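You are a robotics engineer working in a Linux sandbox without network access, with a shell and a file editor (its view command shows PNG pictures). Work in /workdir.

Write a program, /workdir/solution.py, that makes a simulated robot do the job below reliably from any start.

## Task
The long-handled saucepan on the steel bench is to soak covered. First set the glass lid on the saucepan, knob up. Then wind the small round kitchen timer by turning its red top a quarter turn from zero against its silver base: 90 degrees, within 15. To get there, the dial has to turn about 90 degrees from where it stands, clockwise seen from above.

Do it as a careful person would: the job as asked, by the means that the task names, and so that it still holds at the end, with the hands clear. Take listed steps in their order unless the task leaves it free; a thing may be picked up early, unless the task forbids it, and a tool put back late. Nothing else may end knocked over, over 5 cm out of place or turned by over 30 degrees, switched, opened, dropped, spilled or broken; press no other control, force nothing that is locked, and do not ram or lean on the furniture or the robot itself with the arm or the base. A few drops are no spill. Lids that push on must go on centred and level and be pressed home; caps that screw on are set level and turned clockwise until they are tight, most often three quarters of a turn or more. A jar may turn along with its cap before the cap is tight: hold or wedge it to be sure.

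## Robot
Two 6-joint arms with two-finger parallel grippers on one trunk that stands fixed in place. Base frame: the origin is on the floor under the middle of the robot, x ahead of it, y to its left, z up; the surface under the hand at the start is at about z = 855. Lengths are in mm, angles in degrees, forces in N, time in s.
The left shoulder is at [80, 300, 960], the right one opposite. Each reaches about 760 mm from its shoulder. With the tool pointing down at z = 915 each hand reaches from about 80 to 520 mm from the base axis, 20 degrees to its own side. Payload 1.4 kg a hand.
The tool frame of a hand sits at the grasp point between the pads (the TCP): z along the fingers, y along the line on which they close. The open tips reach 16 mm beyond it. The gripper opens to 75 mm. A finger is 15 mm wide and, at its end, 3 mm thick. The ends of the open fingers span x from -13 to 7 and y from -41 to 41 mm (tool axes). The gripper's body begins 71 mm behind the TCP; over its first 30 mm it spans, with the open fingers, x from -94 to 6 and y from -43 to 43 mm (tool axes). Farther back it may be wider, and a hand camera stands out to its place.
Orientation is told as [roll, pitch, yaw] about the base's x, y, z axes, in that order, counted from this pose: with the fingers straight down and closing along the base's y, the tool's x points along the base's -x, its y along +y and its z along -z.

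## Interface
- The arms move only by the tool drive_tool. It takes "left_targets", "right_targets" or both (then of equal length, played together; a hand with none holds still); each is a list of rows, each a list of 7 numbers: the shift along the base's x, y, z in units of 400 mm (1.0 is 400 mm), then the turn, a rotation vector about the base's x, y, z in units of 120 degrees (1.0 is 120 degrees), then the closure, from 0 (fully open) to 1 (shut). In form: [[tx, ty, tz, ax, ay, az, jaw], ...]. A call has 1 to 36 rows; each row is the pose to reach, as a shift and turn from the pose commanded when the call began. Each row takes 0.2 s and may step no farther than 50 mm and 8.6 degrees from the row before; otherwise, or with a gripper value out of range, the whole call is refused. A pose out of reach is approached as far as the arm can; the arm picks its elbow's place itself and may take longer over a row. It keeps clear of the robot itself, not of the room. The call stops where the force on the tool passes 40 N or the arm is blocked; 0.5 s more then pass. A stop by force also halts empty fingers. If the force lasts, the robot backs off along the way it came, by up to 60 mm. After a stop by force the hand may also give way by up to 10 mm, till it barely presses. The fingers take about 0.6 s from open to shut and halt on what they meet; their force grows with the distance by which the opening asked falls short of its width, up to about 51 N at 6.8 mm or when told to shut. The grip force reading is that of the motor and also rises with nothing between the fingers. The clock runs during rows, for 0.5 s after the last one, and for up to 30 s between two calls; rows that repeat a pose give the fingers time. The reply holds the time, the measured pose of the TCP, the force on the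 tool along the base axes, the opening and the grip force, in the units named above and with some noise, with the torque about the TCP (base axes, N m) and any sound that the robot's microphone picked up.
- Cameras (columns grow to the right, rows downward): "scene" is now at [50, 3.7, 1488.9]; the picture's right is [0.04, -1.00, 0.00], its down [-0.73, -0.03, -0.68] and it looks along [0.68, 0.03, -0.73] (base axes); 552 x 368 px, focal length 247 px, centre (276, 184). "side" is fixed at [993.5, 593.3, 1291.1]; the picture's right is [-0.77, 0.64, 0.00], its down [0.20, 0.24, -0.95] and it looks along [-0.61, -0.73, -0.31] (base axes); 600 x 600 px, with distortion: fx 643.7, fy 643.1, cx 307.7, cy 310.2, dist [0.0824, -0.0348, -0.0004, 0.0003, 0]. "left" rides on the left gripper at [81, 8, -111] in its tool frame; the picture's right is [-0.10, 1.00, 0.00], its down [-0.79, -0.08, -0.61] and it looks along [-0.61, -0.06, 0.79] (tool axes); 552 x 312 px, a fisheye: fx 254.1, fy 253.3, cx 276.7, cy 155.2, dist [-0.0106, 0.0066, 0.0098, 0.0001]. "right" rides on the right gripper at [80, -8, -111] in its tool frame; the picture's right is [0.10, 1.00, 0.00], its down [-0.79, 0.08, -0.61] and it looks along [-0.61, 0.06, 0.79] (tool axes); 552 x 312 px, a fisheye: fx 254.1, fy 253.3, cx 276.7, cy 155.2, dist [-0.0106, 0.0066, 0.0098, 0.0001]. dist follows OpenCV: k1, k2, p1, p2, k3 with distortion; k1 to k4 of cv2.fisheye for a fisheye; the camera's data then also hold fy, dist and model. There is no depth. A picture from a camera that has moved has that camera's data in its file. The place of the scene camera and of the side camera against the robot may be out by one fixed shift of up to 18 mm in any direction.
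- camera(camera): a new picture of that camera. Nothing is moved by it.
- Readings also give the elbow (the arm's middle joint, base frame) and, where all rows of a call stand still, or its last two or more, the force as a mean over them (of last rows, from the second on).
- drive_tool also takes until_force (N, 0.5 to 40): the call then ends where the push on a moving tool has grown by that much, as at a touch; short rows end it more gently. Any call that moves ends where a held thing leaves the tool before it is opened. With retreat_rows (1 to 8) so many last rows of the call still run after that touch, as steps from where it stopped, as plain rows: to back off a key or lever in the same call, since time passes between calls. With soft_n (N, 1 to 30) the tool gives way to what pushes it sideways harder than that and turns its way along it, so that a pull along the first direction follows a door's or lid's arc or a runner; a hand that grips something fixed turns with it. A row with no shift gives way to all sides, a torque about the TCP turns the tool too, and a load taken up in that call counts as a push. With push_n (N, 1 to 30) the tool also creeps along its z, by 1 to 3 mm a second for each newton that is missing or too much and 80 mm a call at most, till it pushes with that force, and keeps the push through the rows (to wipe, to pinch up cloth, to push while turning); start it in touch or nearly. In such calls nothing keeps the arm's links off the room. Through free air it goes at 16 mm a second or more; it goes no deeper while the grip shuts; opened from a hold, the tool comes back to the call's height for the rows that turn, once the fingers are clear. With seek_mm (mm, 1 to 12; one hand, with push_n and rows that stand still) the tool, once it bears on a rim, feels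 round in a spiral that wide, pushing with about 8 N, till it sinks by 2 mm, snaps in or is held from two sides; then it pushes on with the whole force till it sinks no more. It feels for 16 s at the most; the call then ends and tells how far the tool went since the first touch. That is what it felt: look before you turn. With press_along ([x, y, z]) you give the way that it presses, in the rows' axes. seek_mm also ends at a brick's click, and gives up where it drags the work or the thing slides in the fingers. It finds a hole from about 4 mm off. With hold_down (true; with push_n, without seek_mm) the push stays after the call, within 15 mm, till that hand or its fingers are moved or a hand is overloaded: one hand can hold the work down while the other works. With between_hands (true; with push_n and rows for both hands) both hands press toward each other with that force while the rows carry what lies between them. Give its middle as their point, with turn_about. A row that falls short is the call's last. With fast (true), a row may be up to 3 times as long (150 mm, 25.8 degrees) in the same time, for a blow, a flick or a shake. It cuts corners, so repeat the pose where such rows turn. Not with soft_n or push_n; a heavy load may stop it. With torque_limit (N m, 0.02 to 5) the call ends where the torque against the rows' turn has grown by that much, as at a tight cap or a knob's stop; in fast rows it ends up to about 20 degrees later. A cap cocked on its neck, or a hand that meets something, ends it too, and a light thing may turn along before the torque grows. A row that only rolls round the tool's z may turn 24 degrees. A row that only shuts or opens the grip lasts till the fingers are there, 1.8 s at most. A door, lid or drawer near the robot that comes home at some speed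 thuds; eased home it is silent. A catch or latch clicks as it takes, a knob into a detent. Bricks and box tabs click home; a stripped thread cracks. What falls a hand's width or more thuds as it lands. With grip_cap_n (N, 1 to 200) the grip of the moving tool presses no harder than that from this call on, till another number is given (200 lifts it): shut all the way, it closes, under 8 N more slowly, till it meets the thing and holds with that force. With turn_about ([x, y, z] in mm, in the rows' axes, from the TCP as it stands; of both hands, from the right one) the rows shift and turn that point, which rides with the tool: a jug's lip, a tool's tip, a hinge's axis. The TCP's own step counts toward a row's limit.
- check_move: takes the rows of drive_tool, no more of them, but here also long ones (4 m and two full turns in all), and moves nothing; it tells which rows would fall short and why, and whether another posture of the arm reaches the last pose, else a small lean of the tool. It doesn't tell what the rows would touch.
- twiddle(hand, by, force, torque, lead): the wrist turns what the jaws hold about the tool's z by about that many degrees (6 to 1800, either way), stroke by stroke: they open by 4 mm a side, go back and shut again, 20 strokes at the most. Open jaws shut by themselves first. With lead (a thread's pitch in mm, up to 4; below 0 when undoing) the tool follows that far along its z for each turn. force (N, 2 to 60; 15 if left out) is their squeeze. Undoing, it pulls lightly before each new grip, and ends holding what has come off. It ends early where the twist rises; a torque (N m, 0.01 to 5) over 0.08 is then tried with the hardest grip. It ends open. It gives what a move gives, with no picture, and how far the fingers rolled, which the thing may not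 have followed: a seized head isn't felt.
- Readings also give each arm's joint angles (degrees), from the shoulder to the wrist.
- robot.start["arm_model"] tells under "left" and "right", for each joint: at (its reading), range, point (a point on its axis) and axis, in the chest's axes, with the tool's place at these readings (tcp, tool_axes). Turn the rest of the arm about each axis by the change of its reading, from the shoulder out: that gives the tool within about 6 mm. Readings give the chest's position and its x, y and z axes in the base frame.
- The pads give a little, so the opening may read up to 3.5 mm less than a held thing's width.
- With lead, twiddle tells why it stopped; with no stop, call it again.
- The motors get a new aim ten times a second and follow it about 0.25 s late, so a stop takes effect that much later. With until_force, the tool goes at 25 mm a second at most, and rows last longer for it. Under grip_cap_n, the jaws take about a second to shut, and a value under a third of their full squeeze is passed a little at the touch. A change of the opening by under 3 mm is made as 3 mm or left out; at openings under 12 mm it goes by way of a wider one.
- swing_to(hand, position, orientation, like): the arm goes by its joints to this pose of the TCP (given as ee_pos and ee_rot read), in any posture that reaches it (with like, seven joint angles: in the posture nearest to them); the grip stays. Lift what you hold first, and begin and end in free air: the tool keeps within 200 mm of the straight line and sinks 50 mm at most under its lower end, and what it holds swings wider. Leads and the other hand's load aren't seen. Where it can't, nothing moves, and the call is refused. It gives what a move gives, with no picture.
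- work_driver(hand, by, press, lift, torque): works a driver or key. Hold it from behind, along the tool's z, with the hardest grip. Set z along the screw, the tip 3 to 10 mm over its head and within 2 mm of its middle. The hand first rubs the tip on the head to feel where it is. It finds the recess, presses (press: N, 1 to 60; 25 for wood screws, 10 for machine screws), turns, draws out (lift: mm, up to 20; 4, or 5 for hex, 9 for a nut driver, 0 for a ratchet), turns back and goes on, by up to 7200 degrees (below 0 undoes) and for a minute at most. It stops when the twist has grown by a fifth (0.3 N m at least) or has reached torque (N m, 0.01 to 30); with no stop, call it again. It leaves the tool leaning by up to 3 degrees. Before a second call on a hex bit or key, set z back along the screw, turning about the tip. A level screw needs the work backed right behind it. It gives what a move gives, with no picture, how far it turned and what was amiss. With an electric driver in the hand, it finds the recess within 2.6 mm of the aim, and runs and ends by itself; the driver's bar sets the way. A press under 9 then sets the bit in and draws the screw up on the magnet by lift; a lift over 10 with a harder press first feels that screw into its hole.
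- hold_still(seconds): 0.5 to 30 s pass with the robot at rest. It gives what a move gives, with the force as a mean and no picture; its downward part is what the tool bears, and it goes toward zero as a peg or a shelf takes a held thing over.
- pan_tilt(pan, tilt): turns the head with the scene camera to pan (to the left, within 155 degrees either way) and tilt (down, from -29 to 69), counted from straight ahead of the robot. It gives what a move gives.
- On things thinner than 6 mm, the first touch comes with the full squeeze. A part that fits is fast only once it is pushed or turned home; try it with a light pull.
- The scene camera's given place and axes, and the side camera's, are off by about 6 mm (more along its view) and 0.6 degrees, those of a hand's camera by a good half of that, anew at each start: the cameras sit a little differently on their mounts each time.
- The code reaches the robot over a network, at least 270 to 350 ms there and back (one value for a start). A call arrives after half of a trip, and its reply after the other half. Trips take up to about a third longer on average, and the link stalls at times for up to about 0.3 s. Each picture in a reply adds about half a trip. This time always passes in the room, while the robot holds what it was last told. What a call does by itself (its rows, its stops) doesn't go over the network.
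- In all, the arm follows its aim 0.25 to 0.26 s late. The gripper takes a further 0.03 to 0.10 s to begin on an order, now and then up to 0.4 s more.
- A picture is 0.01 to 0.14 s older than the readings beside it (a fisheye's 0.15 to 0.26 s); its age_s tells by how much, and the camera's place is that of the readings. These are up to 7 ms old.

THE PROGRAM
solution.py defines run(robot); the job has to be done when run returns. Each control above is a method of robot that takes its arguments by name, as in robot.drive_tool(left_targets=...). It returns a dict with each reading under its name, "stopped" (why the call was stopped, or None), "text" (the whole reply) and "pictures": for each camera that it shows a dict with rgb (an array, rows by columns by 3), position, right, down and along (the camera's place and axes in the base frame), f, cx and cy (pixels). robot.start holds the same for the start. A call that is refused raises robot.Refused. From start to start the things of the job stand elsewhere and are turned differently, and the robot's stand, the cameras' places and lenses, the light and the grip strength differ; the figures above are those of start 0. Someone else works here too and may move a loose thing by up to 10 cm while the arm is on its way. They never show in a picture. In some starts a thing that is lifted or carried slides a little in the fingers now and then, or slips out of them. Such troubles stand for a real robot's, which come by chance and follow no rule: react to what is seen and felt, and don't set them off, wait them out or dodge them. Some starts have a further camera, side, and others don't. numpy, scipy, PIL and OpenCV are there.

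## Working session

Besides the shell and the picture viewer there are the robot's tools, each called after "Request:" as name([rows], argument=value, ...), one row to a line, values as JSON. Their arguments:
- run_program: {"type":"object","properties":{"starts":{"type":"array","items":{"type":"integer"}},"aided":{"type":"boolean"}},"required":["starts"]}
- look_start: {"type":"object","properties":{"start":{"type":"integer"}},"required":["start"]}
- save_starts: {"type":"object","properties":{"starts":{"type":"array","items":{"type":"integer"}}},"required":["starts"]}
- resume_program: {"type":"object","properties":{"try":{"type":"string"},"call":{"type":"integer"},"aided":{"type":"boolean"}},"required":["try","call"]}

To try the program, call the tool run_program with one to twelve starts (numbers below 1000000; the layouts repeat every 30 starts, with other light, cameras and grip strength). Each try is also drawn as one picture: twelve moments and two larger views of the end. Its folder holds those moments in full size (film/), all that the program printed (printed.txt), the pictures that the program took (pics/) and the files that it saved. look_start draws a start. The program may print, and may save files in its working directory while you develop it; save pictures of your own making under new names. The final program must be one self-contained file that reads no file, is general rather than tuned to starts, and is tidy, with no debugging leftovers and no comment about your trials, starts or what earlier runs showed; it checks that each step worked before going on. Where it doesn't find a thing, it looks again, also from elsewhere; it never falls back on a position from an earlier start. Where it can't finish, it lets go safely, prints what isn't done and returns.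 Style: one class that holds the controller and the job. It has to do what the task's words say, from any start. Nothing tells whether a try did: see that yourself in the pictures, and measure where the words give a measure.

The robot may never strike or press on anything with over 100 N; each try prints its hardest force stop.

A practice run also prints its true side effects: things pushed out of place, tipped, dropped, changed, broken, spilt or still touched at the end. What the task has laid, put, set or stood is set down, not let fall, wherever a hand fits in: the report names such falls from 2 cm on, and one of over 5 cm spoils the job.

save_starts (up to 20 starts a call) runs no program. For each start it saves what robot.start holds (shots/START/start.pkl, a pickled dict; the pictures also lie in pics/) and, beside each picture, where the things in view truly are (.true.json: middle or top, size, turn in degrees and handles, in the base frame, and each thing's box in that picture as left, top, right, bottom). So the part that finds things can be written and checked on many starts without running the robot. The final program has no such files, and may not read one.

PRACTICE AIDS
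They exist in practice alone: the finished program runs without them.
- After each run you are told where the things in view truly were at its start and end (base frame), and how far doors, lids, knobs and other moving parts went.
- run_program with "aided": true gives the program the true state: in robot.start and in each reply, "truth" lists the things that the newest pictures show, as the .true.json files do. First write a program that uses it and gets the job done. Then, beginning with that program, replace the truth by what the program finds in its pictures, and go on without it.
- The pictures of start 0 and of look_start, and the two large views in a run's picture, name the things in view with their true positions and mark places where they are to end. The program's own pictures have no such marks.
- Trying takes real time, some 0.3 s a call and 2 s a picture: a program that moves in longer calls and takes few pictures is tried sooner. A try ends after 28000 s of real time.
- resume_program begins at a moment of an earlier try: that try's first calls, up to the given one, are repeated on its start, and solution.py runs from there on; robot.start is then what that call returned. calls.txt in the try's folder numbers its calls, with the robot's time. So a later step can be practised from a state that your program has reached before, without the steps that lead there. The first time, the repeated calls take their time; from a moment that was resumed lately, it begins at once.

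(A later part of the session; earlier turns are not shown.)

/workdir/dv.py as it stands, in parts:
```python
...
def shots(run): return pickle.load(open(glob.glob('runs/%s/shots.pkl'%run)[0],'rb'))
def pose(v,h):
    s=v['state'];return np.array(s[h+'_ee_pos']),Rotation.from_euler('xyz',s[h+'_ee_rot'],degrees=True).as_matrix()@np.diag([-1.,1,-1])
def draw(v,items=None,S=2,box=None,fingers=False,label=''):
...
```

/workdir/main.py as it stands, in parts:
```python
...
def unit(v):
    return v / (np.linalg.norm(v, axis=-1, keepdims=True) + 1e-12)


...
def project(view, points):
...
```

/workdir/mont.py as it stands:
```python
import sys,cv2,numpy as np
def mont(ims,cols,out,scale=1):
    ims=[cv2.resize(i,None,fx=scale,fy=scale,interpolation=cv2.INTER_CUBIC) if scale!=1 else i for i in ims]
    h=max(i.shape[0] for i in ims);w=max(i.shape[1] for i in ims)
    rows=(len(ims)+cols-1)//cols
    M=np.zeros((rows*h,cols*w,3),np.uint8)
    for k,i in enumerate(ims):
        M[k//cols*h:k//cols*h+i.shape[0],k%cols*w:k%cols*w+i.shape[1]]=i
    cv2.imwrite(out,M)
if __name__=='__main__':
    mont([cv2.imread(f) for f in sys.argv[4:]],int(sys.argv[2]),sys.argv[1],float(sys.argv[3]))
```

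```bash
cd /workdir; cat > lg.sh <<'EOF'
#!/bin/bash
# lg.sh run [from-regex] [n] : compact log
sed 's/ F \[[^]]*\]//; s/ cpu.*//; s/  */ /g' runs/$1/debug.txt | awk -v p="${2:-.}" '$0~p{f=1} f' | head -${3:-60} | cut -c1-${4:-200}
EOF
chmod +x lg.sh; ./lg.sh 017_start14 . 400 | grep '#' | grep -v down | head -42; echo; ./lg.sh 017_start20 . 400 | grep '#' | grep -v down | grep -B12 -A8 SETB; echo;  ./lg.sh 017_start15 'SETB' 400 | sed 's/| lid.*tim/| tim/' | tail -n +18 | head -48
```

```text
 # mount left [-0.8 -2.3 -2.3] 0.8
 # mount right [-0.1 -4.4 -1.7] 0.8
 # fit scene 2 saucepan score 0.72 [673.9 54.6 948. ] off [133.9 54.6 0. ] tip 0.2
 # fit scene 2 lid score 0.64 [ 610. -163.9 867. ] off [ 70. -163.9 1. ] tip 0.0
 # fit right 3 lid score 0.73 [ 615.3 -173.5 852.1] off [ 5.4 -9.6 -14.9] tip 3.3
 # fit right 4 lid score 0.59 [ 622.5 -173.4 850.4] off [ 7.1 0.2 -1.7] tip 0.4
 # fit right 5 lid score 0.50 [ 624.3 -172.6 853.2] off [1.8 0.8 2.8] tip 0.2
 # fit left 6 saucepan score 0.79 [672.4 59. 926.9] off [ -1.5 4.5 -21.1] tip 4.4
 # lay right flat 60.7 pitch 8.0 short 18.3
 # fit left 7 saucepan score 0.72 [672.7 59.2 926.9] off [ 0.3 0.1 -0.1] tip 0.1
 # fit left 7 held lid score 0.54 [659.8 51.1 998.2] off [ 0.5 6.6 11.5] tip 2.3
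 # hover [-18.2 -6.7 70.3] [-0.2 -0.1 1. ] [ 2.2 -2.3 0. ] [-0.9 2.1 0. ] True
 # fit left 8 saucepan score 0.66 [672.3 59.4 927.2] off [-0.4 0.2 0.3] tip 0.1
 # fit left 8 held lid score 0.65 [656.1 51.7 966.7] off [-0.9 1.4 -1.1] tip 1.1
 # hover [-19. -6.9 38.4] [-0.1 -0.1 1. ] [ 3.1 -2.1 0. ] [ 0.8 -0.8 0. ] True
 # fit left 9 saucepan score 0.65 [672.9 59.1 926.8] off [ 0.6 -0.2 -0.3] tip 0.1
 # fit left 9 held lid score 0.64 [657.6 50.1 957.3] off [-1.5 0.3 0.6] tip 0.9
 # hover [-17.5 -8.5 29.4] [-0.1 -0.1 1. ] [ 1.6 -0.6 0. ] [-0.3 -0.8 -0.1] True
 # fit left 10 lid score 0.63 [660.8 51. 935.4] off [-12.6 -8.1 2.6] tip 7.8
 # LAID [-12.8 -8. 7.8] 7.8
 # fit left 11 lid score 0.61 [663.4 49.2 940.8] off [ -8.9 1.7 -15. ] tip 4.3
 # fit left 12 lid score 0.44 [671.9 45.9 939.3] off [ 8.4 -3.2 -1.5] tip 0.3
 # fit left 13 lid score 0.32 [675.8 47.7 943.8] off [3.9 1.8 4.5] tip 4.8
 # SETBACK the lid is not where it was expected
 # fit scene 14 saucepan score 0.58 [670.8 55.2 949.4] off [130.8 55.2 1.4] tip 0.1
 # fit scene 14 lid score 0.30 [755.6 42.9 869.2] off [215.6 42.9 3.2] tip 0.1
 # fit scene 14 lid score 0.52 [661.7 47.3 953.9] off [-9.1 -7.9 -0.6] tip 6.8
 # fit left 15 lid score 0.59 [661.8 49.7 940. ] off [ 0. 2.4 -13.9] tip 4.4
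 # fit left 16 lid score 0.46 [671.6 48.1 939.8] off [ 9.9 -1.6 -0.1] tip 0.3
 # fit left 17 lid score 0.33 [675.4 48.2 944.6] off [3.8 0.1 4.8] tip 0.6
 # SETBACK the lid is not where it was expected
 # fit scene 18 saucepan score 0.56 [675.5 56. 946.4] off [135.5 56. -1.6] tip 0.2
 # fit scene 18 lid score 0.28 [756.1 45.1 868.6] off [216.1 45.1 2.6] tip 0.1
 # fit scene 18 lid score 0.51 [665.1 48.9 951.3] off [-10.4 -7.1 -0. ] tip 5.7
 # fit left 19 lid score 0.60 [662.2 51.2 939.9] off [ -2.9 2.3 -11.4] tip 5.1
 # fit left 20 lid score 0.45 [671.5 50.2 939.3] off [ 9.2 -1. -0.6] tip 0.1
 # fit left 21 lid score 0.31 [674.5 50.6 943.6] off [3.1 0.5 4.3] tip 2.4
 # SETBACK the lid is not where it was expected
 # fit scene 22 saucepan score 0.56 [675.2 56. 946.5] off [135.2 56. -1.5] tip 0.1
 # fit scene 22 lid score 0.29 [755.7 44.9 869. ] off [215.7 44.9 3. ] tip 0.1
 # fit scene 22 lid score 0.52 [662.8 48.8 952.9] off [-12.3 -7.2 1.4] tip 6.0
 # fit left 23 lid score 0.57 [662.2 51. 939.5] off [ -0.6 2.2 -13.3] tip 4.6

 # mount left [-7.3 -0.7 -1.4] 0.8
 # mount right [ 0.2 0.9 -1.4] 0.9
 # fit scene 2 saucepan score 0.76 [625. 58.1 959.1] off [85. 58.1 11.1] tip 0.2
 # fit scene 2 lid score 0.72 [ 563. -162.3 879.2] off [ 23. -162.3 13.2] tip 0.1
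 # fit right 3 lid score 0.56 [ 500.9 -128.7 880.7] off [-62.1 33.6 1.4] tip 4.1
 # SETBACK the lid has moved
 # fit scene 4 saucepan score 0.77 [625.6 58.2 958.6] off [85.6 58.2 10.6] tip 0.2
 # fit scene 4 lid score 0.75 [ 491.7 -129.2 880.6] off [ -48.3 -129.2 14.6] tip 0.1
 # fit right 5 lid score 0.72 [ 498.5 -127.5 880.4] off [ 6.8 1.6 -0.2] tip 4.2
 # fit right 6 lid score 0.59 [ 494.8 -130.2 880.6] off [-3.8 -2.6 0.2] tip 0.2
 # fit right 7 lid score 0.56 [ 495.3 -132.3 878.8] off [ 0.6 -2.1 -1.9] tip 0.2
 # fit left 8 saucepan score 0.81 [629.4 43.4 957.2] off [ 3.8 -14.8 -1.3] tip 2.4
 # lay right flat 60.8 pitch 0.0 short 5
 # fit left 9 saucepan score 0.75 [629.9 43.3 956.9] off [ 0.5 -0.1 -0.3] tip 0.1

88 142.7 left [ 0. 0. 40.] [0. 0. 0.] 1.0 -> [427.1 62.8 929.5] [1.7, -23.5, 12.7] 61.2 | tim [424.0, 56.0, 900.0] 2 0.1 
89 144.2 left [ 8.3 9. 21.5] [-0.7 -0.8 -6.7] 1.0 -> [434.2 70.4 951.2] [0.8, -24.1, 6.4] 61.2 | tim [432.0, 63.0, 923.0] 1 0.1 
90 145.5 left [ 9.9 9.6 -0.2] [-0.7 -0.9 -6.7] 1.0 -> [445.5 78.5 955.7] [-0.7, -25.4, 0.3] 61.2 | tim [444.0, 71.0, 929.0] 1 0.1 
91 149.2 left [-1.4 1.5 59.3] [-89.2 6.6 -6.6] 1.0 -> [ 446.7 77.4 1022.5] [-90.4, 0.8, 18.5] 61.0 | tim [426.0, 45.0, 1029.0] 88 1.0 
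92 150.5 left [ -2.6 2.6 -22.5] [0. 0. 0.] 1.0 -> [ 445.1 82. 1000.5] [-90.5, 0.8, 18.4] 61.0 | tim [424.0, 50.0, 1008.0] 88 1.0 
 # fit left 18 timer score 0.74 [ 450.4 85.8 1002.2] off [5.3 3.8 1.7] tip 0.5
 # in hand [-6.2 -1.8 -1.7] [-0.5 -0. -0.9]
95 157.8 right [ 66.9 305.7 -51. ] [ -4.6 -86.7 102.7] 0.0 -> [413.5 -77.9 997.1] [-91.3, -44.5, 167.8] 75.0 | tim [424.0, 50.0, 1007.0] 88 1.0 
 # fit right 19 timer base score 0.62 [ 425.5 36.5 1000.7] off [-12.6 5.2 -0.5] tip 1.8
98 162.1 right [ 3.4 70.2 2.7] [ 0.1 -0.1 2.2] 0.0 -> [ 416.8 -8.2 1000.5] [-91.3, -44.2, 170.6] 75.0 | tim [424.0, 50.0, 1007.0] 88 1.0 
 # fit right 20 timer base score 0.67 [ 425.4 35. 1000.9] off [-0. -1.5 0.2] tip 0.9
101 165.8 right [ 4.7 21.6 0.2] [-0.8 0.1 -0.2] 0.0 -> [ 420.9 13.2 1002.7] [-91.0, -43.9, 170.5] 75.0 | tim [424.0, 50.0, 1007.0] 88 1.0 
 # fit right 21 timer base score 0.71 [ 424.9 35.4 1000.9] off [-0.6 0.4 0. ] tip 0.1
104 169.6 right [ 5.6 31. -1.8] [-0.5 0.1 -0.3] 0.0 -> [ 426.3 44.3 1001.8] [-90.8, -43.8, 170.0] 75.0 | tim [424.0, 50.0, 1006.0] 88 1.0 
 # fit right 22 timer base score 0.67 [ 424.6 35.7 1001.2] off [-0.3 0.3 0.3] tip 0.3
 # in [ 0.4 0.5 -8.8]
107 174.0 right [0. 0. 0.] [0. 0. 0.] 1.0 -> [ 428.1 44.7 1001.1] [-90.5, -43.8, 169.2] 61.2 | tim [423.0, 51.0, 1006.0] 88 1.0 
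108 177.8 right [0. 0. 0.] [18. 91.2 0.6] 1.0 -> [ 430.6 45.5 1005.7] [92.1, -44.7, -13.2] 61.2 | tim [425.0, 52.0, 1005.0] 90 79.0 
 # wound 89.6
109 179.1 right [0. 0. 0.] [0.7 3.3 0.1] 1.0 -> [ 431. 45.4 1005.7] [91.9, -41.7, -13.0] 61.0 | tim [425.0, 52.0, 1005.0] 90 82.1 
 # wound 92.7
110 180.4 right [0. 0. 0.] [0. 0. 0.] 0.0 -> [ 429. 45.3 1002.4] [91.2, -40.1, -11.9] 75.0 | tim [425.0, 52.0, 1006.0] 90 82.3 
111 182.3 right [ -21.2 -107.9 -1.8] [0. 0. 0.] 0.0 -> [409.5 -59. 995.2] [90.5, -39.3, -11.1] 75.0 | tim [425.0, 52.0, 1006.0] 90 82.2 
112 186.1 left [ 0.1 -4.5 -47.4] [90.9 -7. 3.7] 1.0 -> [439.6 82.3 949.5] [0.2, -24.0, -2.3] 60.8 | tim [442.0, 76.0, 920.0] 1 82.2 
113 188.4 left [ 20.3 -47.9 -4.4] [ -0.4 -0.3 -38.6] 1.0 -> [463.5 34.5 947.7] [-0.4, -24.4, -40.2] 60.8 | tim [466.0, 25.0, 918.0] 1 82.2 
114 190.7 left [ 26.7 -36.6 -2.6] [ -0.3 -0.6 -39.1] 1.0 -> [485.2 -2.2 936.2] [-2.2, -23.7, -78.9] 60.8 | tim [499.0, -24.0, 932.0] 5 82.1 
 # fit left 23 timer score 0.69 [491.9 -12.4 941.2] off [ 6.7 -10.2 5. ] tip 0.6
 # in hand [-13.1 2.7 -5.5] [-0.5 -0. -0.9]
117 194.3 left [ -1.7 10.4 -18.1] [-6.5 4.8 0.8] 1.0 -> [491.6 4.3 931.9] [-5.8, -31.6, -76.4] 60.8 | tim [468.0, 1.0, 875.0] 5 81.7 
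118 196.1 left [-3.1 1.4 -5. ] [0. 0. 0.] 1.0 -> [482.2 9.9 915.6] [-8.3, -29.6, -75.1] 60.8 | tim [478.0, -5.0, 884.0] 5 81.7 
119 197.6 left [ 1.6 -1.4 -5. ] [0. 0. 0.] 1.0 -> [484.6 8.2 916.8] [-7.7, -30.1, -75.4] 60.8 | tim [482.0, -7.0, 886.0] 5 81.7 
120 199.0 left [ 0.4 -0.6 -5. ] [0. 0. 0.] 1.0 -> [486. 6.2 913.2] [-7.2, -30.5, -75.7] 60.8 | tim [484.0, -8.0, 883.0] 5 81.7 
121 200.5 left [-0.3 0.4 -5. ] [0. 0. 0.] 1.0 -> [485.9 6.5 907.6] [-7.3, -30.4, -75.7] 60.8 | tim [484.0, -8.0, 877.0] 5 81.7 
122 201.9 left [-0.2 0.3 -5. ] [0. 0. 0.] 1.0 -> [486.5 5.7 904.6] [-7.1, -30.6, -75.8] 60.8 | tim [485.0, -9.0, 875.0] 5 81.6 
123 203.4 left [-0.5 0.7 -5. ] [0. 0. 0.] 1.0 -> [486.2 6.2 904.2] [-6.8, -30.9, -75.9] 60.8 | tim [485.0, -9.0, 875.0] 5 81.6 
124 204.9 left [-0.4 0.4 -5. ] [0. 0. 0.] 1.0 -> [486. 6.6 904.2] [-6.5, -31.2, -76.0] 60.8 | tim [485.0, -8.0, 875.0] 5 81.7 
125 206.4 left [-0. 0. -5.] [0. 0. 0.] 1.0 -> [486.2 5.4 903.4] [-6.4, -31.6, -76.0] 60.8 | tim [485.0, -9.0, 874.0] 4 81.7 
126 207.9 left [-0. 0. -5.] [0. 0. 0.] 1.0 -> [486.4 4.2 902.7] [-6.4, -32.1, -75.9] 61.0 | tim [485.0, -9.0, 874.0] 3 81.7 
127 209.4 left [-0. 0. -5.] [0. 0. 0.] 1.0 -> [486.8 3.5 901.6] [-6.4, -32.5, -75.9] 61.0 | tim [485.0, -10.0, 873.0] 2 81.7 
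128 210.9 left [0. 0. 0.] [0. 0. 0.] 0.0 -> [487.3 3.2 893.8] [-6.3, -32.6, -75.9] 75.0 | tim [485.0, -10.0, 872.0] 0 81.4 
129 212.6 left [-18.8 44.1 70. ] [0. 0. 0.] 0.0 -> [470.7 48.9 941.1] [-7.3, -30.8, -75.7] 75.0 | tim [485.0, -10.0, 872.0] 0 81.2 
 # fit left 24 timer score 0.78 [486.1 -4.5 902.6] off [-4.1 -2.5 -2.5] tip 6.0
132 218.7 right [ -59. -320.4 49.3] [-72.6 28.7 -51.7] 0.0 -> [ 347.9 -381.5 1048.4] [0.7, -25.2, -14.8] 75.0 | tim [485.0, -10.0, 872.0] 0 80.6 
133 220.4 left [-0.2 26.2 63.5] [0. 0. 0.] 0.0 -> [ 469.1 74.3 1011.3] [-6.7, -31.1, -76.0] 75.0 | tim [485.0, -10.0, 872.0] 0 80.5 
134 224.3 left [-119.1 305.7 33.7] [ 9.2 2.6 94.4] 0.0 -> [ 353.4 382.3 1043.9] [-0.3, -25.8, 15.2] 75.0 | tim [485.0, -10.0, 872.0] 0 80.1 
 # fit scene 25 saucepan score 0.57 [655.7 65.7 943.5] off [115.7 65.7 -4.5] tip 0.3
 # fit scene 25 lid score 0.24 [722.1 81.8 861.6] off [182.1 81.8 -4.3] tip 0.2
 # fit scene 25 lid score 0.49 [641.3 65.3 952.8] off [-14.4 -0.4 4.2] tip 1.6
```

```bash
cd /workdir; cat > a2.py <<'EOF'
from dv import *
def band(v,timer,ref):
    c,top=timer;x=unit(ref-(ref@top)*top);y=np.cross(top,x)
    b=np.radians(np.arange(-60,60.1,.5))[None,:,None];z=np.arange(-9.5,-36,-.5)[:,None,None]
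    P=c+30.7*(np.cos(b)*x+np.sin(b)*y)+z*top
    return cv2.remap(v['rgb'],project(v,P).astype(np.float32),None,cv2.INTER_CUBIC)
L=[]
for run in sorted(glob.glob('runs/017_*')):
    S=shots(run[5:]);H=[v for v in S if v['cam']=='left' and v['fits'] and v['fits'][0]['thing']=='timer' and v['state']['left_width']<65]
    B=[]
    for v in H[-2:]:
        p,R=pose(v,'left');t=v['fits'][0]['pose'];o=R.T@(t[0]-p);ax=R.T@t[1]
        print(run,o,'tip depth %.1f'%(-(np.array([6.5,0,16])-o)@ax),'fwd %.1f'%((np.array([6.5,0,16])-o)@np.cross([0,1,0],ax)),ax.round(2).tolist(),v['truth']['dial']['now'])
        B.append(band(v,t,R[:,0])[...,::-1])
    L.append(np.vstack(B+[0*B[0][:6]]))
    print([l.strip() for l in open(run+'/debug.txt') if 'wound' in l or '# in [' in l])
mont(L,2,'v/a.png',3)
S=shots('017_start14');mont([draw(S[k],S=2,box=(400,260)) for k in(11,12,13)]+[draw(shots('017_start15')[22],S=2,box=(400,260))],2,'v/b.png')
EOF
python a2.py
```

```text
runs/017_start11 [-3.3  0.7  2.1] tip depth 16.8 fwd -2.5 [-0.45, 0.04, -0.89] 0.0
runs/017_start11 [-2.1 -0.2  6.7] tip depth 12.0 fwd -3.9 [-0.42, 0.01, -0.91] 91.7
['# in [ 0.5  0.1 -9.5]', '# wound 92.0']
runs/017_start14 [-4.8 -0.4  1.6] tip depth 18.2 fwd -2.0 [-0.53, -0.06, -0.85] 0.0
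runs/017_start14 [-5.8 -0.1  1.7] tip depth 18.5 fwd -3.4 [-0.5, -0.06, -0.86] 92.9
['# in [ 0.2  0.2 -9.2]', '# wound 90.5', '# wound 93.3']
runs/017_start15 [-6.2 -1.8 -1.7] tip depth 21.8 fwd -1.8 [-0.52, -0.03, -0.86] 1.0
runs/017_start15 [-13.1   2.7  -5.5] tip depth 28.4 fwd -5.9 [-0.51, -0.02, -0.86] 82.1
['# in [ 0.4  0.5 -8.8]', '# wound 89.6', '# wound 92.7']
runs/017_start20 [-4.7 -0.1  2.6] tip depth 17.1 fwd -3.4 [-0.48, 0.05, -0.88] 0.0
runs/017_start20 [-4.6  1.1  2.8] tip depth 17.0 fwd -3.1 [-0.49, 0.05, -0.87] 91.4
['# in [ 0.2 -2.5 -8.2]', '# wound 91.4']
runs/017_start3 [-4.4  0.5  4.5] tip depth 15.4 fwd -3.7 [-0.5, 0.02, -0.86] 0.0
runs/017_start3 [-7.6  0.8  4.8] tip depth 16.8 fwd -6.5 [-0.51, 0.01, -0.86] 92.1
['# in [ 2.   0.5 -8.2]', '# wound 92.0']
runs/017_start6 [-5.3  0.1  5.5] tip depth 15.6 fwd -2.4 [-0.64, 0.0, -0.77] 0.0
runs/017_start6 [-5.8  0.4  4.6] tip depth 16.6 fwd -2.6 [-0.62, 0.01, -0.78] 89.9
['# in [-0.8 -0.5 -9. ]', '# wound 91.1']
```

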